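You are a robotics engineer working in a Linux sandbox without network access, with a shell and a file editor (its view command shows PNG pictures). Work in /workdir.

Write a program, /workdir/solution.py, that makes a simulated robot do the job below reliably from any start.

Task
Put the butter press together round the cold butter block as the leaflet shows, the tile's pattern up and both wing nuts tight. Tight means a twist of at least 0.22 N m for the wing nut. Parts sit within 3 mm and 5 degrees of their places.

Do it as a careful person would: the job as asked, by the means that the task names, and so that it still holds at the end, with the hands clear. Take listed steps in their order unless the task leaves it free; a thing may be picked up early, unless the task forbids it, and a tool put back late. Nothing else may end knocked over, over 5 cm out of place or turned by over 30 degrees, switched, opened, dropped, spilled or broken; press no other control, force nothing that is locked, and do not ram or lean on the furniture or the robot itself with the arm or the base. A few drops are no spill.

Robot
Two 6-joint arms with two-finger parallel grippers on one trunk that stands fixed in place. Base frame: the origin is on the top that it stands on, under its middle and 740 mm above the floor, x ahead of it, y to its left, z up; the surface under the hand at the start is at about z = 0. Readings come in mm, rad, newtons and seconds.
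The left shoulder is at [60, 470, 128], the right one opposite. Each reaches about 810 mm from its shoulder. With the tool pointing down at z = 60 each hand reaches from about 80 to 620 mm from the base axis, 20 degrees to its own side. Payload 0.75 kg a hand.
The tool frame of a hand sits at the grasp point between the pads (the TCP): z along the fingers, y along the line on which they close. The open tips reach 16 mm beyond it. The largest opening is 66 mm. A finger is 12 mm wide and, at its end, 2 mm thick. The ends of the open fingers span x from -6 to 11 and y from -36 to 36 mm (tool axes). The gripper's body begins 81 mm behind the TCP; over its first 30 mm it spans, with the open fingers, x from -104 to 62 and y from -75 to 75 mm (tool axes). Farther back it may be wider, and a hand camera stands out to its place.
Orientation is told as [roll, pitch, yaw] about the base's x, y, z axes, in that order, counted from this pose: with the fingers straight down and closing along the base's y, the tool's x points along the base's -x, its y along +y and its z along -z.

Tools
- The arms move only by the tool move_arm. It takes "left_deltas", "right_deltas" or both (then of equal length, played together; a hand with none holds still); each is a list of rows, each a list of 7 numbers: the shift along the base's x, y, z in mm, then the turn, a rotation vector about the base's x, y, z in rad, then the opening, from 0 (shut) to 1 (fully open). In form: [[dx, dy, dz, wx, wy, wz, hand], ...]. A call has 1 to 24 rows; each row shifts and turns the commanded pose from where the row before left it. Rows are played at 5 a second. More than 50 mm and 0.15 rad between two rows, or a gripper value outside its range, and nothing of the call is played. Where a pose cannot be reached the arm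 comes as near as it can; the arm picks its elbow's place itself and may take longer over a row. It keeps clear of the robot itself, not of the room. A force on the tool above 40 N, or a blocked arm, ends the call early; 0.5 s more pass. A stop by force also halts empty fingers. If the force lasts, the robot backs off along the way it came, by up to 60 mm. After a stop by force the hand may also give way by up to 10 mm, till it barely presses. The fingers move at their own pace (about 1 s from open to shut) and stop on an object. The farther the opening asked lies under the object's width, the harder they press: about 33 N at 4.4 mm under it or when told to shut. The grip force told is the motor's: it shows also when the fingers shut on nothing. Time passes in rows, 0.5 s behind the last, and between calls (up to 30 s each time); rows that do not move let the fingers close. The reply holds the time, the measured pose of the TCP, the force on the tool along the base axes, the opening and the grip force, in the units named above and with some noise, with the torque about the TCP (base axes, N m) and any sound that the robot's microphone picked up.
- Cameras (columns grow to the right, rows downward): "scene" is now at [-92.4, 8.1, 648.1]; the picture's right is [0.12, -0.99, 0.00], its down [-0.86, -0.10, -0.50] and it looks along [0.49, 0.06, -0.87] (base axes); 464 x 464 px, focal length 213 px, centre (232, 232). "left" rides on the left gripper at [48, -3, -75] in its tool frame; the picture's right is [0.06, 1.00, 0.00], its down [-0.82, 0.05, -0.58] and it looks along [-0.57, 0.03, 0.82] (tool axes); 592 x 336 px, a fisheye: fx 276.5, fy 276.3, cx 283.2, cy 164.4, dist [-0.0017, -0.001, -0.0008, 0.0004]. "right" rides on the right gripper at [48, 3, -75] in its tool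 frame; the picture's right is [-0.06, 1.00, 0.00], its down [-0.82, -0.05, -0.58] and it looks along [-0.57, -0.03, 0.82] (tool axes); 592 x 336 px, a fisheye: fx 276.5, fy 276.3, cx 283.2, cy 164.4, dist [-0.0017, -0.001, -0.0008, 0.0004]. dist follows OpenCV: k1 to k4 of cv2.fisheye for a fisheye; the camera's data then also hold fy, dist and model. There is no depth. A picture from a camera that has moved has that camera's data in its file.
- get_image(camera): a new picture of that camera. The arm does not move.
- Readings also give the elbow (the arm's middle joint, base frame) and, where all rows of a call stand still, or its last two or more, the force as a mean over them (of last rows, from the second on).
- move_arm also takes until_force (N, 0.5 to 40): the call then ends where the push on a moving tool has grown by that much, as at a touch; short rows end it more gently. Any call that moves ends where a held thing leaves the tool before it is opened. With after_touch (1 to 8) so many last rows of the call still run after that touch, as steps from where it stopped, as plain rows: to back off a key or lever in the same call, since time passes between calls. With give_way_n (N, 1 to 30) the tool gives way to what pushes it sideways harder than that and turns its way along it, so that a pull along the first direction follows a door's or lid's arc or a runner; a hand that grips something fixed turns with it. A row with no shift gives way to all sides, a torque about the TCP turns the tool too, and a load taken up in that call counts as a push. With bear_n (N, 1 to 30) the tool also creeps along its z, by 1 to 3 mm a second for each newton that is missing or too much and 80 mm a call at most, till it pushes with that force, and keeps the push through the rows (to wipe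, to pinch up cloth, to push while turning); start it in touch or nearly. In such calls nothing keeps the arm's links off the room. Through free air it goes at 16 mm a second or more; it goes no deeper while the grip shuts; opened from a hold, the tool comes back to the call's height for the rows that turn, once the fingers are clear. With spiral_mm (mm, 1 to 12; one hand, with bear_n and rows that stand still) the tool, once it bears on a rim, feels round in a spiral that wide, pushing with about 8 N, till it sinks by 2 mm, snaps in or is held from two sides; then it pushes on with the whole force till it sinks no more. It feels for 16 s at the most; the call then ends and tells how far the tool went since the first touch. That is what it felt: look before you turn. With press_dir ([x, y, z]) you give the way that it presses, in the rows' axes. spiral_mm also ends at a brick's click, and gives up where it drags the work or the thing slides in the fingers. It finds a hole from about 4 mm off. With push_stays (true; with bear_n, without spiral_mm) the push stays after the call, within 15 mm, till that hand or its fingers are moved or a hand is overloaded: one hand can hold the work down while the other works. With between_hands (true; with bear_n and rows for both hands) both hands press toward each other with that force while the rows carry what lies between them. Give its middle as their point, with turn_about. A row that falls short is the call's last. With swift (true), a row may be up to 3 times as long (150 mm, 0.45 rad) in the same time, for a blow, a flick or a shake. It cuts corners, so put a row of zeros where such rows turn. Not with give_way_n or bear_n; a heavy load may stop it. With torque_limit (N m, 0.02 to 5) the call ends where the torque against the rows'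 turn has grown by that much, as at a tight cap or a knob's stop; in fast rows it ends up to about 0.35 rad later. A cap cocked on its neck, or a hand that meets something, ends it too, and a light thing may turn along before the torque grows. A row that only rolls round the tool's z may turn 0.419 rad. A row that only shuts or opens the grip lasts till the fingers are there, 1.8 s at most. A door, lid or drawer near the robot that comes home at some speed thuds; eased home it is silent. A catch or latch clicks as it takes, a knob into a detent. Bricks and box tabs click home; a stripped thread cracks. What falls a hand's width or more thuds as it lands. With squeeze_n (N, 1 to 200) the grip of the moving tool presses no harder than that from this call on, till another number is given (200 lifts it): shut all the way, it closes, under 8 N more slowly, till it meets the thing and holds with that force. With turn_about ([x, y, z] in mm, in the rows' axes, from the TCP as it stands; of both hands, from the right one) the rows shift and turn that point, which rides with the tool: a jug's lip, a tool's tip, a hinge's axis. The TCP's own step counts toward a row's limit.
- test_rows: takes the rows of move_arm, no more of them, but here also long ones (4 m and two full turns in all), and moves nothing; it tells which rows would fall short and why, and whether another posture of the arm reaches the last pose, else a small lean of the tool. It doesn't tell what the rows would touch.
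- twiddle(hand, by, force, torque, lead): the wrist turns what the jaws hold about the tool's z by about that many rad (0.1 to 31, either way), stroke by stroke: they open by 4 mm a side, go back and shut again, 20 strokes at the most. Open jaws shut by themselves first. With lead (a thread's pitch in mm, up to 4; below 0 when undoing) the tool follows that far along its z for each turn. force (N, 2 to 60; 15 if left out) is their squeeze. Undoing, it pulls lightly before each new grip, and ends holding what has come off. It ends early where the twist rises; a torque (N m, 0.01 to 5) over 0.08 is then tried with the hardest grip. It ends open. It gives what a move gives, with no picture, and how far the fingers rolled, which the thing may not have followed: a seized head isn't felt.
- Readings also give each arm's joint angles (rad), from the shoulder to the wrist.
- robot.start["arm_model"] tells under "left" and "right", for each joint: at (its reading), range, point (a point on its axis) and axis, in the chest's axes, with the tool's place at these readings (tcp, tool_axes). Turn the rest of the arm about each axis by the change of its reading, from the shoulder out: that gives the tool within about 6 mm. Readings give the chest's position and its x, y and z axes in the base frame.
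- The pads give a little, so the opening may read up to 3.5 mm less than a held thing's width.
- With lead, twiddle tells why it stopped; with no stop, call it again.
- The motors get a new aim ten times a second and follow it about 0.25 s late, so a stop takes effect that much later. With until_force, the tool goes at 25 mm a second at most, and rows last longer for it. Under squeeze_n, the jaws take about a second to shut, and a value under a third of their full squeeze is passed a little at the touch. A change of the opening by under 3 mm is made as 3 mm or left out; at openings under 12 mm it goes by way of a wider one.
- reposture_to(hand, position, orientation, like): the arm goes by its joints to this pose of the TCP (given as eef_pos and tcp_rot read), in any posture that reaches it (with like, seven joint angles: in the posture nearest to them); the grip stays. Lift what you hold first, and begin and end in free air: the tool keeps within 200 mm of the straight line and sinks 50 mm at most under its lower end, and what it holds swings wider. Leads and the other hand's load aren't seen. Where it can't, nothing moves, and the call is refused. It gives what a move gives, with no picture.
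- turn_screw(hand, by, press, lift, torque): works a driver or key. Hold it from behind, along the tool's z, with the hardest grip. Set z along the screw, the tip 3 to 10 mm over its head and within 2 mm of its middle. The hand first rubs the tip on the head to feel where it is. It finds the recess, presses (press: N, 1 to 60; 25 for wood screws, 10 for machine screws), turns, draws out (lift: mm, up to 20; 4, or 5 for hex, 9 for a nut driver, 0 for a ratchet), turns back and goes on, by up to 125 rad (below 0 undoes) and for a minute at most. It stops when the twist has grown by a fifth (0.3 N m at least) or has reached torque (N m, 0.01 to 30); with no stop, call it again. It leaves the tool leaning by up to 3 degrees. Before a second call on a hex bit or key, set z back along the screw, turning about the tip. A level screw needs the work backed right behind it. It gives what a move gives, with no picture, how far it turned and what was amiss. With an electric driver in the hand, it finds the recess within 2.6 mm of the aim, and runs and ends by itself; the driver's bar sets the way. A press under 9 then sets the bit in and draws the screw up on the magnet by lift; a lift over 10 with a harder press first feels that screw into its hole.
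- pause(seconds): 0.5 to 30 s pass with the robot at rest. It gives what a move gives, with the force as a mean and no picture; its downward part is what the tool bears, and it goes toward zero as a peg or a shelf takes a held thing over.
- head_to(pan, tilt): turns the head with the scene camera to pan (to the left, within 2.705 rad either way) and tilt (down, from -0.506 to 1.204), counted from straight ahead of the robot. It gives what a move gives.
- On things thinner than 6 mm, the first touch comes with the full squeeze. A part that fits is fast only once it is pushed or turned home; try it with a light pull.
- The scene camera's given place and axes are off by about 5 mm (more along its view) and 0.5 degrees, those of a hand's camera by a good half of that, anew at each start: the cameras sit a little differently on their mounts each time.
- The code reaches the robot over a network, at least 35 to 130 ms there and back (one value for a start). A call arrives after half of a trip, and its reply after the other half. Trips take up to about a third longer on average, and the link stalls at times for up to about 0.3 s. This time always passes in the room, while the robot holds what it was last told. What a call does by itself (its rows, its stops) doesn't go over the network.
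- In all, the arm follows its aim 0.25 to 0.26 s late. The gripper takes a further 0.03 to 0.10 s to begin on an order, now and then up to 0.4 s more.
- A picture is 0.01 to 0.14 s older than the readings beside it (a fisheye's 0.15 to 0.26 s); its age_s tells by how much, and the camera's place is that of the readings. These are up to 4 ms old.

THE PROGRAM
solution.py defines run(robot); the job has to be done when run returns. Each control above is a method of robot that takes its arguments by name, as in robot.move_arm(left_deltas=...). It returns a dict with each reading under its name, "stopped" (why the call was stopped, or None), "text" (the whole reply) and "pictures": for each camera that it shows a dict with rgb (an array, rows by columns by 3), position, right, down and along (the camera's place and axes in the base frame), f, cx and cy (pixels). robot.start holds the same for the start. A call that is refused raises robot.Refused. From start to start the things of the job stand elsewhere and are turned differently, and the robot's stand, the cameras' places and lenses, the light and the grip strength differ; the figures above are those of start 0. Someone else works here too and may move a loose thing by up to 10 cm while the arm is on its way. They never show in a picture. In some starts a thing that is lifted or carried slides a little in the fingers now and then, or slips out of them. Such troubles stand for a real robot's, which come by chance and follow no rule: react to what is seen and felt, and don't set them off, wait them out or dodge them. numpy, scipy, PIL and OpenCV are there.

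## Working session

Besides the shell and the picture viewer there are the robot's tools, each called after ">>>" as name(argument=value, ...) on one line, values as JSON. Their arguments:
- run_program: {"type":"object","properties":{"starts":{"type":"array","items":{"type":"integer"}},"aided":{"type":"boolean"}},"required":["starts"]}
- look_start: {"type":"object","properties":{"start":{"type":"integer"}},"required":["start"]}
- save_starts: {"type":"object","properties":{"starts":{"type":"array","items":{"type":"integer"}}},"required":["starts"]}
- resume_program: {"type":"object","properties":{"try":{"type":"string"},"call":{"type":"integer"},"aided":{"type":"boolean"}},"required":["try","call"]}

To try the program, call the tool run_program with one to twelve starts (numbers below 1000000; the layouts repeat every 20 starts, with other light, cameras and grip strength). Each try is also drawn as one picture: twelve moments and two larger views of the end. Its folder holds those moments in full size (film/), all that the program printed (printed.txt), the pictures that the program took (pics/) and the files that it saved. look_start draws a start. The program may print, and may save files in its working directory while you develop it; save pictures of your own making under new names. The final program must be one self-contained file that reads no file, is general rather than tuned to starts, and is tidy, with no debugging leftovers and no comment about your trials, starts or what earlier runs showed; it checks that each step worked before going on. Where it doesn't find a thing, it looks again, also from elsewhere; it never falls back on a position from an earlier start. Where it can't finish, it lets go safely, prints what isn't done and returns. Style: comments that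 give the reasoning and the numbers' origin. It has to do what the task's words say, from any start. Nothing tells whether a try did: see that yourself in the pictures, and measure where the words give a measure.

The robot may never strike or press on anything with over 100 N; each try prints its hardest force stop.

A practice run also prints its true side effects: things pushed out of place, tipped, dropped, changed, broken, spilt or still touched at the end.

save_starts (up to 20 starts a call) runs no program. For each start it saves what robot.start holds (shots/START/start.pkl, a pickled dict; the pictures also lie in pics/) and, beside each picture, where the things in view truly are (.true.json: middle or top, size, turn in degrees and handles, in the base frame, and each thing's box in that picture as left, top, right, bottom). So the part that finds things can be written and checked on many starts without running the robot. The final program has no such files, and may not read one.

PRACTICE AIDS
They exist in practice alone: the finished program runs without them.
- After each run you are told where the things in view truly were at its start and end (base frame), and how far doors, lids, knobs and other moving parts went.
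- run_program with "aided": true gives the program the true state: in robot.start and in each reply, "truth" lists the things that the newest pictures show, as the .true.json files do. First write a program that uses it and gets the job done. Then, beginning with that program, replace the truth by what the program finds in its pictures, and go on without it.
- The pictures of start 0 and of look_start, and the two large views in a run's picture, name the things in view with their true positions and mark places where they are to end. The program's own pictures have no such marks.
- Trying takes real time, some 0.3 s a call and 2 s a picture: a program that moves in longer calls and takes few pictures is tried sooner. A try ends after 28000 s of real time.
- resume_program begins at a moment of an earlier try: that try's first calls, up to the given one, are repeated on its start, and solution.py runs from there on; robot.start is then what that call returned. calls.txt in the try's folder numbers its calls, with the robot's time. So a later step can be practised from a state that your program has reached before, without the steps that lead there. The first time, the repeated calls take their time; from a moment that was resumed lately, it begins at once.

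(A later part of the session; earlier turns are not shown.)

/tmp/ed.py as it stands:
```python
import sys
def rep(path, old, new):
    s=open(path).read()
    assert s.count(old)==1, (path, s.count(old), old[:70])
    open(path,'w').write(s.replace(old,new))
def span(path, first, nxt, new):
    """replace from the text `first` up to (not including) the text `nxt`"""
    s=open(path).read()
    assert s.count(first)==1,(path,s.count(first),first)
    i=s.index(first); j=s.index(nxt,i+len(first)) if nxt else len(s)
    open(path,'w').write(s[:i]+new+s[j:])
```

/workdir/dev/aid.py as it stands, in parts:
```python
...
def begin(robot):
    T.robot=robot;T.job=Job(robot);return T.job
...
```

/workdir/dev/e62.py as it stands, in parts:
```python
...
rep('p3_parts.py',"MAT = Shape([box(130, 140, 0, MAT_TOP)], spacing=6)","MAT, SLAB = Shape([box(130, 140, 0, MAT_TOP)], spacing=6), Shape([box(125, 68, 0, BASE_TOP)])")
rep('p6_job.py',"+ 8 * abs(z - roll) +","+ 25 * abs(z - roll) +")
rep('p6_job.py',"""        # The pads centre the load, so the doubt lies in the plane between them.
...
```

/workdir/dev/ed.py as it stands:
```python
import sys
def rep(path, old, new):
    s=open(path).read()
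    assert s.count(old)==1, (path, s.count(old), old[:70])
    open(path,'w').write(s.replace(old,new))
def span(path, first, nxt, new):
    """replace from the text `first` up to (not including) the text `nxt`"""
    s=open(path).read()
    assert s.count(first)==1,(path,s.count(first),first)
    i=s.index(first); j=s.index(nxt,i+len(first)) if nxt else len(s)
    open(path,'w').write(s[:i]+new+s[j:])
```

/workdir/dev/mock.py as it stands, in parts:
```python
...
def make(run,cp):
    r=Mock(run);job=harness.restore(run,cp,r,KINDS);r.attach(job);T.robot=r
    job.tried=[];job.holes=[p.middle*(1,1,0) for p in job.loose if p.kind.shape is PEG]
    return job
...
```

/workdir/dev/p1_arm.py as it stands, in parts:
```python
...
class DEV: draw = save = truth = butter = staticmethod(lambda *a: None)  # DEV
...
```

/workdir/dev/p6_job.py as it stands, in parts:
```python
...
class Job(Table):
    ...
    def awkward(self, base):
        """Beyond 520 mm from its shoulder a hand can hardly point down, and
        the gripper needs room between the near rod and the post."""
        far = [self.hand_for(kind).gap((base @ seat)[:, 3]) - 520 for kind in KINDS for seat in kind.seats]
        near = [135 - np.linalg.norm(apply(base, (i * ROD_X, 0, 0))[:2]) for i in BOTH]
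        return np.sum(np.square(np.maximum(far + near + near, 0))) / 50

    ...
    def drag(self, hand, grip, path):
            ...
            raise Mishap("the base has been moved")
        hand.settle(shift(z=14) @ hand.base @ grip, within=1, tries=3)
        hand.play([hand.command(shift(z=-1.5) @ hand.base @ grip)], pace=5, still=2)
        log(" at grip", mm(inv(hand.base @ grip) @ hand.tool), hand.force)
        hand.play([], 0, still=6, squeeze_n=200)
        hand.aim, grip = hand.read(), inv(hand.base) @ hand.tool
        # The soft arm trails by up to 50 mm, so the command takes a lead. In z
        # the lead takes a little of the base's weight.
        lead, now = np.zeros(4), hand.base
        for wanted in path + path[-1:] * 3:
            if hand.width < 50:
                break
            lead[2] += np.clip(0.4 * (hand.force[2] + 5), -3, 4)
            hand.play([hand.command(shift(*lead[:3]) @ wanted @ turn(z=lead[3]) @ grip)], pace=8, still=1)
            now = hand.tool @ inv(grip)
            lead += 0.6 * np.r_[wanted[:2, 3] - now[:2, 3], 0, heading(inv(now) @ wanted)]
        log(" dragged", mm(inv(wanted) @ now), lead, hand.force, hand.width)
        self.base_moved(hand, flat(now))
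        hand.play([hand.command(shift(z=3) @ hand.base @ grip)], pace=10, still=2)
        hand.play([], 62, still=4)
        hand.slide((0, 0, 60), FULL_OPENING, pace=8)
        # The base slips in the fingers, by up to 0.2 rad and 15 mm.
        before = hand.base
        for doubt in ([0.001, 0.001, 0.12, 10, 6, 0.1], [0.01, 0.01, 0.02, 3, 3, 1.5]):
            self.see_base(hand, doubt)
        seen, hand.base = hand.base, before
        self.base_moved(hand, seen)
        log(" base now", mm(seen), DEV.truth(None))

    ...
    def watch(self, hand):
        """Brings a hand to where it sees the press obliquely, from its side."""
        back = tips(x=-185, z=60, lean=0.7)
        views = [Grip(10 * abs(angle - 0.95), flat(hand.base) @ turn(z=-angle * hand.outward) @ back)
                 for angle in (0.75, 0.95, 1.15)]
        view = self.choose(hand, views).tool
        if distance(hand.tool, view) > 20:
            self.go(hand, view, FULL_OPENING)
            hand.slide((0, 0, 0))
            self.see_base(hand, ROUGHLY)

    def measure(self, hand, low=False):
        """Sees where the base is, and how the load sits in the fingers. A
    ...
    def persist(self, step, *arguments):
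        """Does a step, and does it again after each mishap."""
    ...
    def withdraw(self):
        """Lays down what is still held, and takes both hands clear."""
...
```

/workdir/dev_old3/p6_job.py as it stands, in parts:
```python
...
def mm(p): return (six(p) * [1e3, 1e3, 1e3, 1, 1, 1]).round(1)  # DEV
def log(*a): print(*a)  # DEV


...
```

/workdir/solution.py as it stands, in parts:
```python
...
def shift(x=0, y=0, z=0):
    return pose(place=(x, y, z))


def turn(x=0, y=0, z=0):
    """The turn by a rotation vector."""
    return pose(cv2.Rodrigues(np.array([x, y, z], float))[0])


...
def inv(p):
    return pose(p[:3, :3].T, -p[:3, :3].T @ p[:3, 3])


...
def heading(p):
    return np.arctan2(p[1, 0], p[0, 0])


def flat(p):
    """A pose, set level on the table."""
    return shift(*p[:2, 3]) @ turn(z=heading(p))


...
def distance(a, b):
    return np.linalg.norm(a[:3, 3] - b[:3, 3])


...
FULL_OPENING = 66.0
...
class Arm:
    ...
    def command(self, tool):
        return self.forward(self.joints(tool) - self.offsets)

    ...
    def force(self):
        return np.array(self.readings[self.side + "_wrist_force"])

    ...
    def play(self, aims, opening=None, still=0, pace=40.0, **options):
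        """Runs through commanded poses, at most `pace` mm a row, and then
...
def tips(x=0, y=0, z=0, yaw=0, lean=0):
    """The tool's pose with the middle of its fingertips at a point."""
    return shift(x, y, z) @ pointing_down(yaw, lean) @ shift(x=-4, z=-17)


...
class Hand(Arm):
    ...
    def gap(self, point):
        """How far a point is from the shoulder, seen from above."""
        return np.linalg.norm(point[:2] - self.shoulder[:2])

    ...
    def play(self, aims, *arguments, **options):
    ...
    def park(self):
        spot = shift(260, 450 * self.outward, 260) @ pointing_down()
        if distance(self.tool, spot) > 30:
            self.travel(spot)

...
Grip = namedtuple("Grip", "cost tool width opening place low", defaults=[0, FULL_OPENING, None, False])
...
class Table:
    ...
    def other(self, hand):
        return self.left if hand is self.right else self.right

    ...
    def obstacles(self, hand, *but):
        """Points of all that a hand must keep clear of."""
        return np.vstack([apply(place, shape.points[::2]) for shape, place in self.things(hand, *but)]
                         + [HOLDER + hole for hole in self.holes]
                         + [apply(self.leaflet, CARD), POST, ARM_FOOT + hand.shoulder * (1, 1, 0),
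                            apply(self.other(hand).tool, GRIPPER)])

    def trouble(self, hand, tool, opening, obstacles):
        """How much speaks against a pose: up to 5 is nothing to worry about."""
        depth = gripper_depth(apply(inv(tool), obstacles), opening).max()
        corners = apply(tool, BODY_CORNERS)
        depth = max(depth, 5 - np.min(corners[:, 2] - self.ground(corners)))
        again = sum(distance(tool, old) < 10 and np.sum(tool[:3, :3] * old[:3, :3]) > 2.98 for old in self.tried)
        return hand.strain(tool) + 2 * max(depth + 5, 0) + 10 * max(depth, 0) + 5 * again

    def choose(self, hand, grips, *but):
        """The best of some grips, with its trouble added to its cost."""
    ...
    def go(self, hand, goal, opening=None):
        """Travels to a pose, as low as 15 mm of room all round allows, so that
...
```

```bash
cd /workdir; sed -n 44,124p runs/046_start201/calls.txt | awk '{printf "%s:%s%s ", $1,$2,substr($4,1,1)}'; echo; ls runs/046_start201/pics | head -80 | tr '\n' ' '; cat dev/harness.py
```

```text
44:84.0m 45:113.6m 46:113.7g 47:115.9m 48:117.9m 49:119.8m 50:121.6m 51:123.8m 52:125.0m 53:126.4m 54:127.8m 55:129.2m 56:130.6m 57:132.0m 58:133.2m 59:134.3m 60:135.3m 61:136.3m 62:138.1m 63:139.3m 64:140.7m 65:143.7m 66:146.5m 67:146.6g 68:148.2g 69:151.8m 70:151.9g 71:154.1m 72:156.1m 73:158.1m 74:159.7m 75:161.7m 76:162.6m 77:163.6m 78:164.6m 79:165.6m 80:166.8m 81:168.0m 82:169.1m 83:170.3m 84:171.7m 85:178.7m 86:181.5m 87:181.6g 88:183.2g 89:186.9m 90:187.0g 91:189.2m 92:191.2m 93:193.1m 94:194.7m 95:196.7m 96:197.7m 97:198.7m 98:199.7m 99:200.7m 100:201.8m 101:203.0m 102:205.2m 103:206.4m 104:207.8m 105:210.8m 106:213.6m 107:213.7g 108:215.3g 109:220.9m 110:222.1m 111:226.2m 112:226.3g 113:231.4m 114:231.5g 115:236.8m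 116:238.8m 117:240.8m 118:240.9g 119:242.9m 120:245.4m 121:247.4m 122:252.8m 123:255.4m 124:257.4m 
000_left.json 000_left.png 000_right.json 000_right.png 000_scene.json 000_scene.png 005_right.json 005_right.png 008_right.json 008_right.png 010_right.json 010_right.png 013_right.json 013_right.png 015_right.json 015_right.png 018_right.json 018_right.png 020_right.json 020_right.png 023_right.json 023_right.png 025_right.json 025_right.png 028_right.json 028_right.png 032_left.json 032_left.png 035_left.json 035_left.png 037_left.json 037_left.png 040_left.json 040_left.png 042_left.json 042_left.png 045_left.json 045_left.png 047_left.json 047_left.png 050_left.json 050_left.png 052_left.json 052_left.png 055_left.json 055_left.png 059_left.json 059_left.png 084_left.json 084_left.png 085_left.json 085_left.png 088_left.json 088_left.png 108_left.json 108_left.png 109_left.json 109_left.png 111_left.json 111_left.png 131_left.json 131_left.png 132_left.json 132_left.png 137_right.json 137_right.png 139_right.json 139_right.png 144_right.json 144_right.png 153_right.json 153_right.png 159_right.json 159_right.png 164_right.json 164_right.png 169_left.json 169_left.png 171_right.json 171_right.png """records every call, so that a try can be replayed and examined offline"""
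import pickle, sys, io, contextlib, traceback, time, cv2, numpy as np
def pack(o):
    if not isinstance(o,dict) or not o.get('pictures'): return o
    o=dict(o);o['pictures']={c:dict(p,rgb=cv2.imencode('.png',p['rgb'],[cv2.IMWRITE_PNG_COMPRESSION,1])[1]) for c,p in o['pictures'].items()};return o
def unpack(o):
    if not isinstance(o,dict) or not o.get('pictures'): return o
    o=dict(o);o['pictures']={c:dict(p,rgb=cv2.imdecode(p['rgb'],1)) for c,p in o['pictures'].items()};return o
def note(s,o):
    new=o.get('truth') or []
    if new and o.get('pictures'): s.truths=new+[t for t in s.truths if not any(n['name']==t['name'] and (np.linalg.norm(np.subtract(n['centre'],t['centre']))<25 or 'base' in t['name']) for n in new)][:40]
class Rec:
    def __init__(s,robot):
        s._r=robot;s.spent={};s.start=robot.start;s.Refused=robot.Refused;s._f=open('log.pkl','wb');s.n=0;s.last=robot.start;s.truths=[];note(s,robot.start);s._w(('start',{},pack(robot.start)))
    def _w(s,x): pickle.dump(x,s._f);s._f.flush()
    def __getattr__(s,name):
        def call(**kw):
            s.n+=1
            t=time.time()
            try: o=getattr(s._r,name)(**kw);s.spent[name]=s.spent.get(name,0)+time.time()-t
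            except s.Refused as e: s._w((name,kw,('refused',str(e))));raise
            s._w((name,kw,pack(o)));s.last=o;note(s,o);return o
        return call
def load(run):
    out=[]
    with open(run if run.endswith('.pkl') else f'/workdir/runs/{run}/log.pkl','rb') as f:
        while True:
            try: out.append(pickle.load(f))
            except (EOFError,pickle.UnpicklingError): return out
class End(BaseException): pass
class Replay:
    class Refused(Exception): pass
    def __init__(s,run,upto=10**9): s.log=load(run);s.start=unpack(s.log[0][2]);s.n=0;s.upto=upto;s.last=s.start;s.truths=[];note(s,s.start)
    def __getattr__(s,name):
        def call(**kw):
            s.n+=1
            if s.n>=len(s.log) or s.n>s.upto or s.log[s.n][0]!=name: raise End(f'{s.n} {name}')
            o=s.log[s.n][2]
            if isinstance(o,tuple): raise s.Refused(o[1])
            s.last=o;note(s,o);return unpack(o)
        return call
def go(robot,fn):
    r=Rec(robot);t=time.time()
    with open('out.txt','w',buffering=1) as f, contextlib.redirect_stdout(f):
        try: fn(r)
        except Exception: traceback.print_exc(file=f)
    lines=open('out.txt').read().splitlines()
    print(f'{time.time()-t:.0f}s real, cpu {time.process_time():.0f}, mem {__import__("resource").getrusage(0).ru_maxrss//1024}',sum('Trouble' in l for l in lines),'troubles |',(lines[-1] if lines else '')[:200])

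def save(name,robot,obj,kinds):
    class P(pickle.Pickler):
        def persistent_id(s,o):
            if isinstance(o,(Rec,Replay)): return 'robot'
            for i,k in enumerate(kinds):
                if o is k: return str(i)
    with open(f'cp_{name}.pkl','wb') as f: P(f).dump(obj)
    with open('cp.txt','a') as f: print(name,robot.n,file=f)
def restore(run,name,robot,kinds):
    class U(pickle.Unpickler):
        def persistent_load(s,i): return robot if i=='robot' else kinds[int(i)]
    return U(open(f'/workdir/runs/{run}/cp_{name}.pkl','rb')).load()
```

```bash
cd /workdir/dev; python3 - <<'E'
from ed import *
rep('p6_job.py','''        lead, now = np.zeros(4), hand.base
        for wanted in path + path[-1:] * 3:
            if hand.width < 50:
                break
            lead[2] += np.clip(0.4 * (hand.force[2] + 5), -3, 4)
            hand.play([hand.command(shift(*lead[:3]) @ wanted @ turn(z=lead[3]) @ grip)], pace=8, still=1)
''','''        lead, now = np.zeros(4), hand.base
        # A turn on the spot would pry the fingers open, but what is sliding
        # turns easily. So the base is then rubbed to and fro along the arm.
        on_the_spot = abs(heading(inv(now) @ path[-1])) > max(0.2, distance(now, path[-1]) / 120)
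        along = (now[:2, 3] - hand.shoulder[:2]) / hand.gap(now[:, 3])
        rubs = [shift(*along * size) for size in ((18, -18, 0) if on_the_spot else (0,))]
        for wanted in path + path[-1:] * 3:
            if hand.width < 50:
                break
            lead[2] += np.clip(0.4 * (hand.force[2] + 5), -3, 4)
            aim = hand.command(shift(*lead[:3]) @ wanted @ turn(z=lead[3]) @ grip)
            hand.play([rub @ aim for rub in rubs], pace=8, still=1)
            if on_the_spot: log("   rub", mm(inv(wanted) @ hand.tool @ inv(grip)), lead, hand.width, hand.force)  # DEV
''')
rep('p6_job.py','''        back = tips(x=-185, z=60, lean=0.7)
        views = [Grip(10 * abs(angle - 0.95), flat(hand.base) @ turn(z=-angle * hand.outward) @ back)
                 for angle in (0.75, 0.95, 1.15)]
        view = self.choose(hand, views).tool
        if distance(hand.tool, view) > 20:
            self.go(hand, view, FULL_OPENING)
''','''        back = tips(x=-185, z=60, lean=0.7)
        views = [Grip(cost, flat(hand.base) @ turn(z=-angle * hand.outward) @ back)
                 for cost, angle in ((0, 0.95), (2, 0.75), (2, 1.15), (8, 1.3), (10, 2.0), (10, 2.2))]
        view = self.choose(hand, views).tool
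        if distance(hand.tool, view) > 20:
            # It stays among the tried poses only if the hand fails to get there.
            self.tried.append(view)
            self.go(hand, view, FULL_OPENING)
            self.tried.pop()
''')
E
cat > t75.py <<'E'
from mock import *
job=make('045_start141','2')
for yaw in (0.15,0,-0.3,-0.5,-0.6,-0.7,-0.8,-0.9):
  for y in (20,):
    for h in job.hands: h.base=shift(225,y)@turn(z=yaw)
    out=[]
    for hand in job.hands:
        job.other(hand).park();ob=job.obstacles(hand)
        out.append(np.round([job.trouble(hand,flat(hand.base)@turn(z=-a*hand.outward)@tips(x=-185,z=60,lean=.7),66,ob) for a in (.95,.75,1.15,1.3,2.0,2.2)]))
    print(yaw,round(job.awkward(job.right.base)),*out)
E
python3 t75.py
cat > slide.py <<'E'
import sys; sys.path.insert(0,'/workdir/dev')
from aid import *
def main(robot):
    job=begin(robot)
    job.persist(job.survey);job.persist(job.slide_base);job.withdraw();print(mm(job.right.base))
def run(robot): harness.go(robot,main)
E
cp slide.py ../solution.py
```

```text
0.15 105 [  2.   2. 101.   2.   2.   2.] [  2.   2.   2. 101.   2.   2.]
0 62 [  2.   2. 101. 101.   2.   2.] [  2.   2. 101. 101.   2.   2.]
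-0.3 8 [  2. 274.   2.   2.   2.   2.] [100.   2.   2.   2.   2.   2.]
-0.5 25 [274. 639.   2.   2.   2.   2.] [  2. 100.   2.   2.   2.   2.]
-0.6 46 [509. 766.  29.   2.   2.   2.] [ 2.  1.  2.  2.  2. 14.]
-0.7 72 [639. 759. 274.   2. 101.   2.] [  2.   2.   2.   2.   2. 144.]
-0.8 102 [766. 697. 509. 150. 100.   2.] [  2.   2.   2.   2.  14. 186.]
-0.9 136 [759. 554. 639. 393.   2. 101.] [  2.   2.   2.   2. 144. 168.]
```

>>> run_program(starts=[201,61,81,200,118], aided=true)

```text
start 201: the program ran to its end; ended at 640 s after 280 calls; force stops 0; side effects: none; picture: runs/047_start201/film.png
truly, at the start (base frame, mm): butter press base middle [344.0, 46.0, 68.0], turned -90.0 degrees; pattern tile middle [187.0, -327.0, 18.0], turned -122.0 degrees; cold butter block middle [167.0, -146.0, 23.0], turned 72.0 degrees; long side board middle [202.0, 387.0, 40.0], turned -96.0 degrees; short end board middle [329.0, 406.0, 36.0], turned -96.0 degrees; spacer collar middle [466.0, -355.0, 11.0], turned -94.0 degrees; long side board middle [260.0, 381.0, 40.0], turned -96.0 degrees; short end board middle [328.0, 280.0, 36.0], turned -96.0 degrees; spacer collar middle [424.0, -348.0, 14.0], turned -94.0 degrees; red peg middle [407.0, 431.0, 39.0], turned 84.0 degrees; red peg middle [404.0, 395.0, 39.0], turned 84.0 degrees; red peg middle [400.0, 359.0, 39.0], turned 84.0 degrees; red peg middle [397.0, 323.0, 39.0], turned 84.0 degrees; plunger bar middle [320.0, -272.0, 23.0], turned -90.0 degrees; wing nut middle [418.0, -109.0, 9.0], turned 47.0 degrees; wing nut middle [391.0, -399.0, 17.0], turned -141.0 degrees
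truly, at the end (base frame, mm): butter press base middle [251.0, 23.0, 68.0], turned 174.0 degrees; pattern tile middle [187.0, -327.0, 18.0], turned -122.0 degrees; cold butter block middle [167.0, -146.0, 23.0], turned 72.0 degrees; long side board middle [202.0, 387.0, 40.0], turned -96.0 degrees; short end board middle [329.0, 406.0, 36.0], turned -96.0 degrees; spacer collar middle [466.0, -355.0, 11.0], turned -94.0 degrees; long side board middle [260.0, 381.0, 40.0], turned -96.0 degrees; short end board middle [328.0, 280.0, 36.0], turned -96.0 degrees; spacer collar middle [424.0, -348.0, 14.0], turned -94.0 degrees; red peg middle [407.0, 431.0, 39.0], turned 84.0 degrees; red peg middle [404.0, 395.0, 39.0], turned 84.0 degrees; red peg middle [400.0, 359.0, 39.0], turned 84.0 degrees; red peg middle [397.0, 323.0, 39.0], turned 84.0 degrees; plunger bar middle [320.0, -272.0, 23.0], turned -90.0 degrees; wing nut middle [418.0, -109.0, 9.0], turned 47.0 degrees; wing nut middle [393.0, -397.0, 17.0], turned -141.0 degrees
633s real, cpu 49, mem 234 3 troubles | [   0.     0.  -112.7  247.5   20.6    0. ]

start 61: the program ran to its end; ended at 246 s after 106 calls; force stops 0; side effects: none; picture: runs/047_start61/film.png
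truly, at the start (base frame, mm): butter press base middle [344.0, 46.0, 68.0], turned -90.0 degrees; pattern tile middle [187.0, -327.0, 18.0], turned -122.0 degrees; cold butter block middle [167.0, -146.0, 23.0], turned 72.0 degrees; long side board middle [202.0, 387.0, 40.0], turned -96.0 degrees; short end board middle [329.0, 406.0, 36.0], turned -96.0 degrees; spacer collar middle [466.0, -355.0, 11.0], turned -94.0 degrees; long side board middle [260.0, 381.0, 40.0], turned -96.0 degrees; short end board middle [328.0, 280.0, 36.0], turned -96.0 degrees; spacer collar middle [424.0, -348.0, 14.0], turned -94.0 degrees; red peg middle [407.0, 431.0, 39.0], turned 84.0 degrees; red peg middle [404.0, 395.0, 39.0], turned 84.0 degrees; red peg middle [400.0, 359.0, 39.0], turned 84.0 degrees; red peg middle [397.0, 323.0, 39.0], turned 84.0 degrees; plunger bar middle [320.0, -272.0, 23.0], turned -90.0 degrees; wing nut middle [418.0, -109.0, 9.0], turned 47.0 degrees; wing nut middle [391.0, -399.0, 17.0], turned -141.0 degrees
truly, at the end (base frame, mm): butter press base middle [227.0, 28.0, 68.0], turned -47.0 degrees; pattern tile middle [187.0, -327.0, 18.0], turned -122.0 degrees; cold butter block middle [167.0, -146.0, 23.0], turned 72.0 degrees; long side board middle [202.0, 387.0, 40.0], turned -96.0 degrees; short end board middle [329.0, 406.0, 36.0], turned -96.0 degrees; spacer collar middle [466.0, -355.0, 11.0], turned -94.0 degrees; long side board middle [260.0, 381.0, 40.0], turned -96.0 degrees; short end board middle [328.0, 280.0, 36.0], turned -96.0 degrees; spacer collar middle [424.0, -348.0, 14.0], turned -94.0 degrees; red peg middle [407.0, 431.0, 39.0], turned 84.0 degrees; red peg middle [404.0, 395.0, 39.0], turned 84.0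 degrees; red peg middle [400.0, 359.0, 39.0], turned 84.0 degrees; red peg middle [397.0, 323.0, 39.0], turned 84.0 degrees; plunger bar middle [320.0, -272.0, 23.0], turned -90.0 degrees; wing nut middle [418.0, -109.0, 9.0], turned 47.0 degrees; wing nut middle [393.0, -397.0, 17.0], turned -141.0 degrees
276s real, cpu 32, mem 233 0 troubles | [   0.     0.  -823.9  223.7   26.5    0. ]

start 81: the program ran to its end; ended at 236 s after 105 calls; force stops 0; side effects: none; picture: runs/047_start81/film.png
truly, at the start (base frame, mm): butter press base middle [344.0, 46.0, 68.0], turned -90.0 degrees; pattern tile middle [187.0, -327.0, 18.0], turned -122.0 degrees; cold butter block middle [167.0, -146.0, 23.0], turned 72.0 degrees; long side board middle [202.0, 387.0, 40.0], turned -96.0 degrees; short end board middle [329.0, 406.0, 36.0], turned -96.0 degrees; spacer collar middle [466.0, -355.0, 11.0], turned -94.0 degrees; long side board middle [260.0, 381.0, 40.0], turned -96.0 degrees; short end board middle [328.0, 280.0, 36.0], turned -96.0 degrees; spacer collar middle [424.0, -348.0, 14.0], turned -94.0 degrees; red peg middle [407.0, 431.0, 39.0], turned 84.0 degrees; red peg middle [404.0, 395.0, 39.0], turned 84.0 degrees; red peg middle [400.0, 359.0, 39.0], turned 84.0 degrees; red peg middle [397.0, 323.0, 39.0], turned 84.0 degrees; plunger bar middle [320.0, -272.0, 23.0], turned -90.0 degrees; wing nut middle [418.0, -109.0, 9.0], turned 47.0 degrees; wing nut middle [391.0, -399.0, 17.0], turned -141.0 degrees
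truly, at the end (base frame, mm): butter press base middle [217.0, 34.0, 68.0], turned -38.0 degrees; pattern tile middle [187.0, -327.0, 18.0], turned -122.0 degrees; cold butter block middle [167.0, -146.0, 23.0], turned 72.0 degrees; long side board middle [202.0, 387.0, 40.0], turned -96.0 degrees; short end board middle [329.0, 406.0, 36.0], turned -96.0 degrees; spacer collar middle [466.0, -355.0, 11.0], turned -94.0 degrees; long side board middle [260.0, 381.0, 40.0], turned -96.0 degrees; short end board middle [328.0, 280.0, 36.0], turned -96.0 degrees; spacer collar middle [424.0, -348.0, 14.0], turned -94.0 degrees; red peg middle [407.0, 431.0, 39.0], turned 84.0 degrees; red peg middle [404.0, 395.0, 39.0], turned 84.0 degrees; red peg middle [400.0, 359.0, 39.0], turned 84.0 degrees; red peg middle [397.0, 323.0, 39.0], turned 84.0 degrees; plunger bar middle [320.0, -272.0, 23.0], turned -90.0 degrees; wing nut middle [418.0, -109.0, 9.0], turned 47.0 degrees; wing nut middle [391.0, -399.0, 17.0], turned -141.0 degrees
250s real, cpu 29, mem 232 0 troubles | [   0.     0.  -669.7  214.    32.2    0. ]

start 200: the program ran to its end; ended at 203 s after 92 calls; force stops 0; side effects: none; picture: runs/047_start200/film.png
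truly, at the start (base frame, mm): butter press base middle [355.0, 46.0, 68.0], turned -89.0 degrees; pattern tile middle [237.0, -375.0, 18.0], turned 179.0 degrees; cold butter block middle [215.0, -218.0, 23.0], turned 11.0 degrees; long side board middle [237.0, 412.0, 40.0], turned -105.0 degrees; short end board middle [365.0, 411.0, 36.0], turned -105.0 degrees; spacer collar middle [302.0, -174.0, 14.0], turned 2.0 degrees; long side board middle [293.0, 397.0, 40.0], turned -105.0 degrees; short end board middle [345.0, 286.0, 36.0], turned -105.0 degrees; spacer collar middle [481.0, -257.0, 14.0], turned -133.0 degrees; red peg middle [447.0, 423.0, 39.0], turned 75.0 degrees; red peg middle [437.0, 388.0, 39.0], turned 75.0 degrees; red peg middle [428.0, 353.0, 39.0], turned 75.0 degrees; red peg middle [419.0, 318.0, 39.0], turned 75.0 degrees; plunger bar middle [373.0, -289.0, 23.0], turned -89.0 degrees; wing nut middle [554.0, -335.0, 9.0], turned -126.0 degrees; green parts board middle [326.0, 357.0, 12.0], turned -105.0 degrees
truly, at the end (base frame, mm): butter press base middle [230.0, 26.0, 68.0], turned -22.0 degrees; pattern tile middle [237.0, -375.0, 18.0], turned 179.0 degrees; cold butter block middle [215.0, -218.0, 23.0], turned 11.0 degrees; long side board middle [237.0, 412.0, 40.0], turned -105.0 degrees; short end board middle [365.0, 411.0, 36.0], turned -105.0 degrees; spacer collar middle [302.0, -174.0, 14.0], turned 2.0 degrees; long side board middle [293.0, 397.0, 40.0], turned -105.0 degrees; short end board middle [345.0, 286.0, 36.0], turned -105.0 degrees; spacer collar middle [481.0, -257.0, 14.0], turned -133.0 degrees; red peg middle [447.0, 423.0, 39.0], turned 75.0 degrees; red peg middle [437.0, 388.0, 39.0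], turned 75.0 degrees; red peg middle [428.0, 353.0, 39.0], turned 75.0 degrees; red peg middle [419.0, 318.0, 39.0], turned 75.0 degrees; plunger bar middle [373.0, -289.0, 23.0], turned -89.0 degrees; wing nut middle [554.0, -335.0, 9.0], turned -126.0 degrees; wing nut middle [505.0, -414.0, 17.0], turned -12.0 degrees
234s real, cpu 26, mem 234 0 troubles | [   0.     0.  -403.6  230.2   23.4    0. ]

start 118: the program ran to its end; ended at 186 s after 95 calls; force stops 0; side effects: none; picture: runs/047_start118/film.png
truly, at the start (base frame, mm): butter press base middle [371.0, 86.0, 68.0], turned 146.0 degrees; pattern tile middle [192.0, -327.0, 14.0], turned 65.0 degrees; cold butter block middle [160.0, -183.0, 17.0], turned 49.0 degrees; long side board middle [245.0, 451.0, 40.0], turned -93.0 degrees; short end board middle [371.0, 477.0, 36.0], turned -93.0 degrees; spacer collar middle [504.0, -193.0, 14.0], turned -162.0 degrees; long side board middle [303.0, 448.0, 40.0], turned -93.0 degrees; short end board middle [377.0, 351.0, 36.0], turned -93.0 degrees; spacer collar middle [450.0, -171.0, 14.0], turned 10.0 degrees; red peg middle [448.0, 505.0, 39.0], turned 87.0 degrees; red peg middle [446.0, 469.0, 39.0], turned 87.0 degrees; red peg middle [445.0, 433.0, 39.0], turned 87.0 degrees; red peg middle [443.0, 397.0, 39.0], turned 87.0 degrees; plunger bar middle [370.0, -222.0, 23.0], turned -90.0 degrees; wing nut middle [301.0, -84.0, 9.0], turned -58.0 degrees; wing nut middle [553.0, -253.0, 9.0], turned -21.0 degrees
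truly, at the end (base frame, mm): butter press base middle [221.0, 28.0, 68.0], turned 171.0 degrees; pattern tile middle [192.0, -327.0, 14.0], turned 65.0 degrees; cold butter block middle [160.0, -183.0, 17.0], turned 49.0 degrees; long side board middle [245.0, 451.0, 40.0], turned -93.0 degrees; short end board middle [371.0, 477.0, 36.0], turned -93.0 degrees; spacer collar middle [504.0, -193.0, 14.0], turned -162.0 degrees; long side board middle [303.0, 448.0, 40.0], turned -93.0 degrees; short end board middle [377.0, 351.0, 36.0], turned -93.0 degrees; spacer collar middle [450.0, -171.0, 14.0], turned 10.0 degrees; red peg middle [448.0, 505.0, 39.0], turned 87.0 degrees; red peg middle [446.0, 469.0, 39.0], turned 87.0 degrees; red peg middle [445.0, 433.0, 39.0], turned 87.0 degrees; red peg middle [443.0, 397.0, 39.0], turned 87.0 degrees; plunger bar middle [370.0, -222.0, 23.0], turned -90.0 degrees; wing nut middle [301.0, -84.0, 9.0], turned -58.0 degrees; wing nut middle [553.0, -253.0, 9.0], turned -21.0 degrees
209s real, cpu 26, mem 235 0 troubles | [   0.     0.  -145.7  221.    26.9    0. ]
```

```bash
cd /workdir; for s in 61 81; do echo "## $s"; grep -vE "^ found|^base|^leaflet" runs/047_start$s/out.txt | cut -c1-150; done; echo "## 201";  grep -vE "^ found|^base|^leaflet|rub" runs/047_start201/out.txt | cut -c1-150
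```

```text
## 61
slide 1281.81 -> 5.64 0.0 [   0.    0. -300.  220.   20.    0.]
 plan 270.35 18 left 0.39
 at grip [ 0.9  0.6 -6.1  0.2  0.7 -0. ] [ 1.3 -1.2  9.9]
   rub [  3.2 -19.   -5.   10.6  -4.   -0.2] [0. 0. 4. 0.] 55.5 [-5.6 13.2  5.5]
   rub [ -0.3 -33.6   9.5  10.2  -7.2   0.1] [-2.06 -6.46  8.    0.  ] 55.5 [-4.2 16.2  4.5]
   rub [ -6.9 -44.2  12.4   7.   -8.4   0.2] [ -5.75 -12.98  11.8   -0.  ] 55.9 [-4.3 16.8  2. ]
   rub [ -8.8 -49.7  10.5   4.9  -7.    0.5] [-10.08 -17.93  14.6   -0.01] 56.2 [-4.2 19.7  0.3]
   rub [ -8.8 -58.2   6.2   2.3  -3.3   1.1] [-13.57 -21.65  16.72  -0.02] 56.2 [-3.9 20.   0.6]
   rub [-21.  -54.9   2.9   0.9  -0.5   2.7] [-15.12 -23.49  18.96  -0.02] 57.4 [-3.6 20.2 -1.1]
  ! 57 stopped in row 11 (left hand): the held thing left the tool; the commanded pose is now the 8.99
   rub [ -3.  -12.2 -25.6 -12.6  25.1  15.7] [-15.23 -24.13  20.52  -0.02] 0.0 [-1.8  3.4 -1.5]
 dragged [  -3.5  -12.1 -103.2  -15.3   20.4   15.7] [ -4.52 -11.09  20.52  -0.01] [-1.8  3.4 -1.5] 0.0
  base left 0.46 [  -0.2   -0.1 -149.4   13.9  -23.7    0. ]
  base left 0.83 [-1.3  0.3 -0.  29.9 -0.2 -1.7]
 base now [  -1.2   -1.2 1813.5  291.1   33.1   -1.7] [([293.0, 35.0, 68.0], -76.0)]
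slide 609.53 -> 5.64 0.0 [   0.    0. -300.  220.   20.    0.]
 plan 231.37 14 left 0.39
 at grip [ 2.7  2.9 -0.8  0.7  0.3  0.1] [0.3 0.1 6.6]
   rub [ -4.5 -20.   -3.4   8.6  -5.9   0.2] [0.   0.   3.92 0.  ] 55.9 [-3.7 12.7  5.4]
   rub [ -8.2 -36.7  10.7   8.1 -10.5   0.2] [-1.81 -6.    7.92  0.  ] 56.6 [-3.4 16.2  2.8]
   rub [-23.1 -42.5  12.7   3.8 -12.6   0.7] [ -5.86 -12.86  11.04  -0.  ] 57.0 [-3.3 17.9  1.3]
   rub [-29.  -48.1  17.1   2.2 -10.1   1.2] [-11.65 -18.19  13.56  -0.01] 57.8 [-0.4 19.4 -0.2]
   rub [-34.6 -45.4   3.8   0.8  -4.4   2.2] [-16.27 -22.34  15.48  -0.02] 58.1 [-0.6 19.3 -0.2]
   rub [-37.  -47.7  -2.2   1.6   0.4   3.9] [-18.21 -24.23  17.4   -0.02] 58.5 [-0.5 19.4 -0.6]
  ! 77 stopped in row 9 (left hand): the held thing left the tool; the commanded pose is now the  13.21
   rub [  0.7  -3.9 -23.2  -3.6  30.1  20.4] [-17.43 -24.83  19.16  -0.02] 0.0 [-2.3  5.1 -0.2]
 dragged [  0.5  -3.9 -98.5  -6.5  28.2  20.4] [ -5.62 -11.01  19.16  -0.01] [-2.3  5.1 -0.2] 0.0
  base left 0.82 [   0.8   -0.2 -219.1   24.3  -31.1   -0.2]
 base now [  -0.7    1.2 2070.3  244.1   22.3   -0.9] [([247.0, 24.0, 68.0], -61.0)]
slide 241.73 -> 5.64 0.0 [   0.    0. -300.  220.   20.    0.]
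 plan 3.33 10 left 0.39
 at grip [ 1.5  1.  -2.   0.9  0.6 -0.1] [-0.7 -0.6  6.4]
   rub [ -8.7 -14.   -2.3   7.2  -3.8  -0.3] [0. 0. 4. 0.] 55.9 [-4.1 13.4  5.7]
   rub [-15.7 -25.5  -1.2   5.3  -6.3   0.1] [ 0.43 -4.86  8.    0.  ] 57.0 [-2.7 13.6  1.6]
   rub [-27.7 -33.1   5.7   3.   -7.4   1. ] [-0.63 -9.66 10.64  0.  ] 58.1 [-3.3 15.6  0.7]
   rub [-29.  -29.4   6.9  -0.5  -6.3   2.1] [ -2.73 -13.93  12.92  -0.  ] 58.5 [-2.6 15.6 -1.8]
   rub [-36.3 -27.9  10.2  -1.6  -4.8   1.9] [ -5.55 -16.47  14.2   -0.  ] 59.3 [-1.9 16.7 -0.4]
   rub [-45.7 -26.9  -2.3  -0.6  -2.8   4.1] [ -8.12 -18.08  16.04  -0.01] 59.7 [-1.4 18.7  0.6]
  ! 96 stopped in row 4 (left hand): the held thing left the tool; the commanded pose is now the  12.44
   rub [ -9.   -5.8 -11.2  -3.5  20.8  13.1] [ -9.36 -19.26  18.28  -0.01] 0.0 [ 2.2 -6.5 -1.5]
 dragged [ -9.2  -5.5 -88.3  -3.9  19.7  13.1] [-4.82 -7.46 18.28 -0.  ] [ 2.2 -6.5 -1.5] 0.0
  base left 0.82 [   1.    -0.6 -280.5    9.3  -23.7   -0.2]
 base now [   1.4    1.  2317.5  224.    26.4   -1. ] [([227.0, 28.0, 68.0], -47.0)]
[   0.     0.  -823.9  223.7   26.5    0. ]
## 81
slide 1280.34 -> 5.66 0.0 [   0.    0. -300.  220.   20.    0.]
 plan 5.74 17 left 0.39
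 at grip [ 1.7  1.9  2.9  0.3  0.2 -0.1] [ 0.1 -0.9  7.3]
   rub [  0.  -22.4  -8.   11.3  -4.5  -0.3] [0. 0. 4. 0.] 55.3 [-7.3 13.8  5.8]
   rub [ -1.5 -37.   11.1  11.   -8.5  -0.4] [-2.18 -6.97  8.    0.  ] 56.0 [-5.4 16.1  4. ]
   rub [ -9.3 -47.7  13.3   7.9  -9.5   0. ] [ -6.23 -14.28  11.6   -0.  ] 56.3 [-3.1 19.1  0.7]
   rub [-18.2 -53.4  15.6   4.4  -6.7   0.5] [-10.69 -20.23  13.88  -0.01] 56.3 [-2.6 19.5  1. ]
   rub [-23.5 -60.8   5.2   1.7  -2.6   1.9] [-13.72 -23.97  16.28  -0.02] 56.0 [-2.5 19.4 -1.9]
   rub [-28.9 -54.3   2.    0.3  -0.6   3.9] [-14.79 -25.51  17.52  -0.02] 56.3 [-1.8 19.5  0.9]
  ! 58 stopped in row 9 (left hand): the held thing left the tool; the commanded pose is now the  16.08
   rub [ -1.1  -4.4 -24.  -11.4  27.6  20.3] [-15.03 -25.86  19.88  -0.02] 0.0 [-1.7  3.6  0.7]
 dragged [  -1.2   -4.4 -103.3  -15.6   21.2   20.3] [ -4.52 -11.36  19.88  -0.01] [-1.7  3.6  0.7] 0.0
  base left 0.81 [   0.2   -0.  -106.2   10.2  -28.8   -0.2]
 base now [  -2.2    0.5 1990.8  276.7   48.3   -1. ] [([279.0, 50.0, 68.0], -66.0)]
slide 623.21 -> 5.66 0.0 [   0.    0. -300.  220.   20.    0.]
 plan 3.67 11 left 0.39
 at grip [-2.1 -1.3  1.6  0.2  0.1 -0.2] [-1.1 -1.   5.8]
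   rub [ -8.2 -24.3 -10.6   8.6  -6.3  -0.5] [0. 0. 4. 0.] 55.6 [-4.3 11.   5.1]
   rub [-21.  -34.   10.    5.4 -10.6   0.1] [-0.86 -6.38  8.    0.01] 56.7 [-3.9 16.4  3.7]
   rub [-29.  -39.5  14.7   2.4 -11.1   1.1] [ -4.39 -12.56  11.48   0.  ] 57.4 [-2.9 18.   0.8]
   rub [-36.3 -39.8  13.3   0.7  -8.2   2.2] [ -8.77 -17.77  13.8   -0.01] 57.7 [-1.4 18.4 -0.2]
   rub [-43.7 -39.9   3.9   0.   -3.6   3.4] [-12.17 -21.36  15.72  -0.02] 57.7 [-1.2 19.2  0.2]
  ! 76 stopped in row 11 (left hand): the held thing left the tool; the commanded pose is now the 12.52
   rub [ -2.   -2.9 -10.4  -2.9  24.6  19.4] [-13.64 -22.94  17.8   -0.02] 0.0 [-1.7  3.5  0.3]
 dragged [ -2.1  -2.8 -87.3  -3.6  19.4  19.4] [ -5.68 -10.39  17.8   -0.01] [-1.7  3.5  0.3] 0.0
  base left 0.79 [   0.9    0.2 -189.    15.2  -26.9   -0.3]
 base now [  -3.6    2.6 2255.2  238.3   44.2   -1.3] [([241.0, 46.0, 68.0], -50.0)]
slide 306.25 -> 5.66 0.0 [   0.    0. -300.  220.   20.    0.]
 plan 2.67 8 left 0.39
 at grip [-2.8 -0.5 -7.8 -0.5  0.4  0.1] [-1.2  1.4  4.6]
   rub [-14.3 -16.9  -3.8   5.7  -6.1  -0.2] [0. 0. 4. 0.] 56.0 [-4.1 14.4  6.2]
   rub [-28.2 -24.4   6.4   2.5  -9.6   0.3] [-0.34 -5.01  8.    0.  ] 57.0 [-2.3 15.7  2.3]
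   rub [-35.4 -21.8  10.4  -0.4  -8.4   0.6] [ -3.12 -10.29  10.92  -0.  ] 57.7 [-1.3 16.   0.6]
   rub [-45.5 -26.    5.8  -0.9  -6.7   2. ] [ -6.4  -14.08  13.16  -0.01] 58.4 [-0.6 17.6  0.4]
   rub [-49.9 -20.1   2.5  -0.1  -3.    3.2] [ -9.07 -17.1   15.32  -0.01] 58.8 [-1.1 19.   0.3]
  ! 94 stopped in row 12 (left hand): the held thing left the tool; the commanded pose is now the 8.14
   rub [-9.2 -2.6 -8.4  3.  19.5 14.1] [-10.01 -18.63  17.44  -0.01] 0.0 [-1.4  2.6 -0.5]
 dragged [ -9.3  -2.3 -81.6   3.5  15.6  14.1] [-3.33 -8.86 17.44 -0.01] [-1.4  2.6 -0.5] 0.0
  base left 0.75 [   0.6   -0.3 -213.6    9.   -20.8   -0.2]
 base now [  -2.3    0.7 2471.4  214.6   32.6   -1.1] [([217.0, 34.0, 68.0], -38.0)]
[   0.     0.  -669.7  214.    32.2    0. ]
## 201
slide 1274.3 -> 5.52 0.0 [   0.    0. -300.  220.   20.    0.]
 plan 230.59 24 right 0.89
 at grip [ 2.4 -8.5 -6.2 -1.8 -0.6 -2.5] [0.8 0.3 1.3]
  ! 57 stopped in row 11 (right hand): the held thing left the tool; the commanded pose is now th 5.57
 dragged [ 1.2 10.4 52.9 11.8 -3.3  5.7] [ 4.03  3.64 12.04 -0.01] [ 3.2  7.  -1. ] 0.0
  base right 0.74 [  0.5   0.7 260.6 -11.7   5.4  -0.2]
 base now [   2.4    1.4 1423.9  330.8   28.8   -0.7] [([334.0, 32.0, 68.0], -98.0)]
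slide 1039.92 -> 5.52 0.0 [   0.    0. -300.  220.   20.    0.]
 plan 123.08 24 right 0.89
 at grip [-2.1 -0.1 -2.6 -0.9  1.   0.4] [-0.9 -2.2  6.1]
  ! 77 stopped in row 12 (right hand): the held thing left the tool; the commanded pose is now th 8.0
 dragged [-3.  18.5 58.3  6.2  3.4 12.7] [ 1.57  6.4  18.76 -0.01] [-2.1 -4.8 -2. ] 0.0
  base right 0.8 [  1.3   1.8 345.3 -32.6 -14.5  -0.4]
 base now [   1.9    2.4 1207.4  312.8   12.4   -1.4] [([316.0, 16.0, 68.0], -111.0)]
slide 778.15 -> 5.52 0.0 [   0.    0. -300.  220.   20.    0.]
 plan 23.18 19 right 0.89
 at grip [ -3.3  -0.6 -10.8  -0.6   1.6   0.4] [0.9 2.8 7.5]
  ! 96 stopped in row 9 (right hand): the held thing left the tool; the commanded pose is now the 24.5
  ! 97 stopped in row 5 (right hand): the held thing left the tool; the commanded pose is now the 1.36
Trouble: stopped in row 5 (right hand): the held thing left the tool; the commanded pose is now the measured one.
slide 689.78 -> 5.52 0.0 [   0.    0. -300.  220.   20.    0.]
 plan 9.0 19 right 0.89
 at grip [-4.2 -1.5 -7.5  0.2  1.2  0.1] [1.2 1.7 7.7]
  ! 115 stopped in row 13 (right hand): the held thing left the tool; the commanded pose is now th 10.19
 dragged [-6.   7.9 68.7 11.7 10.6 13. ] [ 0.79  6.64 16.76 -0.01] [-3.4 -6.  -1.9] 0.0
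  base right 0.79 [  1.1   2.3 345.1 -46.1 -31.8  -0.4]
 base now [   1.     1.9 1009.4  301.5   13.9   -1.1] [([305.0, 17.0, 68.0], -122.0)]
slide 698.45 -> 5.52 0.0 [   0.    0. -300.  220.   20.    0.]
 plan 6.39 18 right 0.89
 at grip [ 3.4 -0.7  0.4 -0.3  0.1 -0. ] [0.6 0.2 4.9]
  ! 132 stopped in row 11 (right hand): the held thing left the tool; the commanded pose is now th 8.8
 dragged [-4.9  4.2 83.4 -3.6 19.1 14.2] [-2.45  7.93 15.16 -0.  ] [-2.3 -6.7 -1. ] 0.0
  base right 0.84 [  1.2   0.7 282.7   3.2 -33.6  -0.3]
 base now [  0.3   1.9 921.6 293.7  16.3  -1.1] [([297.0, 20.0, 68.0], -127.0)]
slide 644.3 -> 5.52 0.0 [   0.    0. -300.  220.   20.    0.]
 plan 5.33 16 right 0.89
 at grip [-4.6  0.2 -6.3  0.9  0.2  0.2] [-0.1  0.6  6.1]
  ! 149 stopped in row 12 (right hand): the held thing left the tool; the commanded pose is now th 8.25
 dragged [-9.   4.9 80.7 -0.5 13.6  9.9] [-0.64  6.57 16.12 -0.01] [-1.3 -3.2 -2. ] 0.0
  base right 0.82 [  1.7   1.3 328.5  -2.  -24.3  -0.4]
 base now [  2.3   3.6 866.  290.2  18.1  -1.3] [([294.0, 22.0, 68.0], -130.0)]
Trouble: the base does not come within reach.
slide 629.02 -> 5.52 0.0 [   0.    0. -300.  220.   20.    0.]
 plan 5.0 15 right 0.89
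 at grip [-3.7  0.1 -0.7  0.4  1.1  0.2] [-0.9 -3.   7.6]
  ! 171 stopped in row 13 (right hand): the held thing left the tool; the commanded pose is now th 9.43
 dragged [-7.7  6.4 89.5 -8.2 14.8 11.8] [-1.    7.74 15.8  -0.  ] [-2.2 -3.7 -1.2] 0.0
  base right 0.84 [  1.2   1.2 295.4  -4.2 -31.3  -0.3]
 base now [  1.    0.9 791.5 286.   31.7  -1.3] [([290.0, 35.0, 68.0], -134.0)]
slide 696.19 -> 5.52 0.0 [   0.    0. -300.  220.   20.    0.]
 plan 5.35 15 right 0.89
 at grip [-3.3  0.8  1.  -0.5  2.5  0.3] [0.  2.6 5.9]
  ! 190 stopped in row 4 (right hand): the held thing left the tool; the commanded pose is now the 14.67
 dragged [-14.3   8.5  70.4   4.1   9.8   9.8] [ 0.71  5.94 17.2  -0.01] [ 3.6 10.9 -0.4] 0.0
  base right 0.82 [  1.3   0.9 361.2  -8.1 -14.2  -0.2]
 base now [  1.9   2.2 696.3 282.1  33.7  -0.9] [([286.0, 37.0, 68.0], -140.0)]
slide 659.13 -> 5.52 0.0 [   0.    0. -300.  220.   20.    0.]
 plan 4.33 13 right 0.89
 at grip [-0.5 -1.6 -4.9  0.4  1.6 -0.2] [-0.4 -1.4  5.6]
  ! 208 stopped in row 12 (right hand): the held thing left the tool; the commanded pose is now th 7.65
 dragged [-0.5 -2.8 76.2  5.3 13.3 16.8] [ 0.11  5.29 15.48 -0.  ] [-1.8 -3.1  0.3] 0.0
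  base right 0.78 [  1.1   1.3 272.   17.1  -9.1  -0.2]
 base now [  1.8   3.4 593.5 278.4  45.3  -1.1] [([282.0, 49.0, 68.0], -146.0)]
Trouble: the base does not come within reach.
slide 743.91 -> 5.52 0.0 [   0.    0. -300.  220.   20.    0.]
 plan 4.0 12 right 0.89
 at grip [-0.1 -1.1 -1.1 -0.2  0.4  0.3] [-0.4 -1.3  7.4]
  ! 232 stopped in row 5 (right hand): the held thing left the tool; the commanded pose is now the 10.52
 dragged [-9.9  7.6 64.1 12.6 12.5  5.4] [ 4.11  3.17 16.6  -0.  ] [ 3.8 10.3 -1.3] 0.0
  base right 0.8 [  0.8   0.8 300.9  -6.   -2.   -0.1]
 base now [  3.2   2.4 416.7 274.7  36.1  -0.7] [([278.0, 39.0, 68.0], -156.0)]
slide 511.19 -> 5.52 0.0 [   0.    0. -300.  220.   20.    0.]
 plan 3.0 9 left 0.89
  base left 0.84 [ 0.3  1.8  3.9  1.4  4.5 -1. ]
 at grip [ 1.2  3.3 -5.7  0.1 -0.1 -0.3] [-0.6 -0.4  6. ]
  ! 252 stopped in row 3 (left hand): the held thing left the tool; the commanded pose is now the  14.72
 dragged [  7.9  -0.2  58.9  10.  -10.3   9.4] [-10.13  -7.98  15.32  -0.03] [  6.3 -10.5  -1.6] 0.0
  base left 0.8 [  0.4   0.9 211.7  17.5  18.5  -0.4]
 base now [  3.   -0.3 130.2 260.9  29.1  -1.4] [([264.0, 32.0, 68.0], -172.0)]
slide 239.32 -> 5.52 0.0 [   0.    0. -300.  220.   20.    0.]
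 plan 2.0 6 left 0.66
 at grip [ 2.4  1.6 -2.8 -0.7  0.2 -0.6] [ 0.2 -0.1  1.7]
  ! 270 stopped in row 12 (left hand): the held thing left the tool; the commanded pose is now the 12.13
 dragged [ 6.5  5.3 51.5  7.6 -4.7  9.7] [ -8.19 -10.11  13.44  -0.03] [ 0.4  3.8 -2.8] 0.0
  base left 0.8 [ -0.1   0.3 134.4  19.9  12.2  -0.2]
 base now [  -1.4   -0.5 -114.4  248.4   20.2   -0.8] [([251.0, 23.0, 68.0], 174.0)]
[   0.     0.  -112.7  247.5   20.6    0. ]
```

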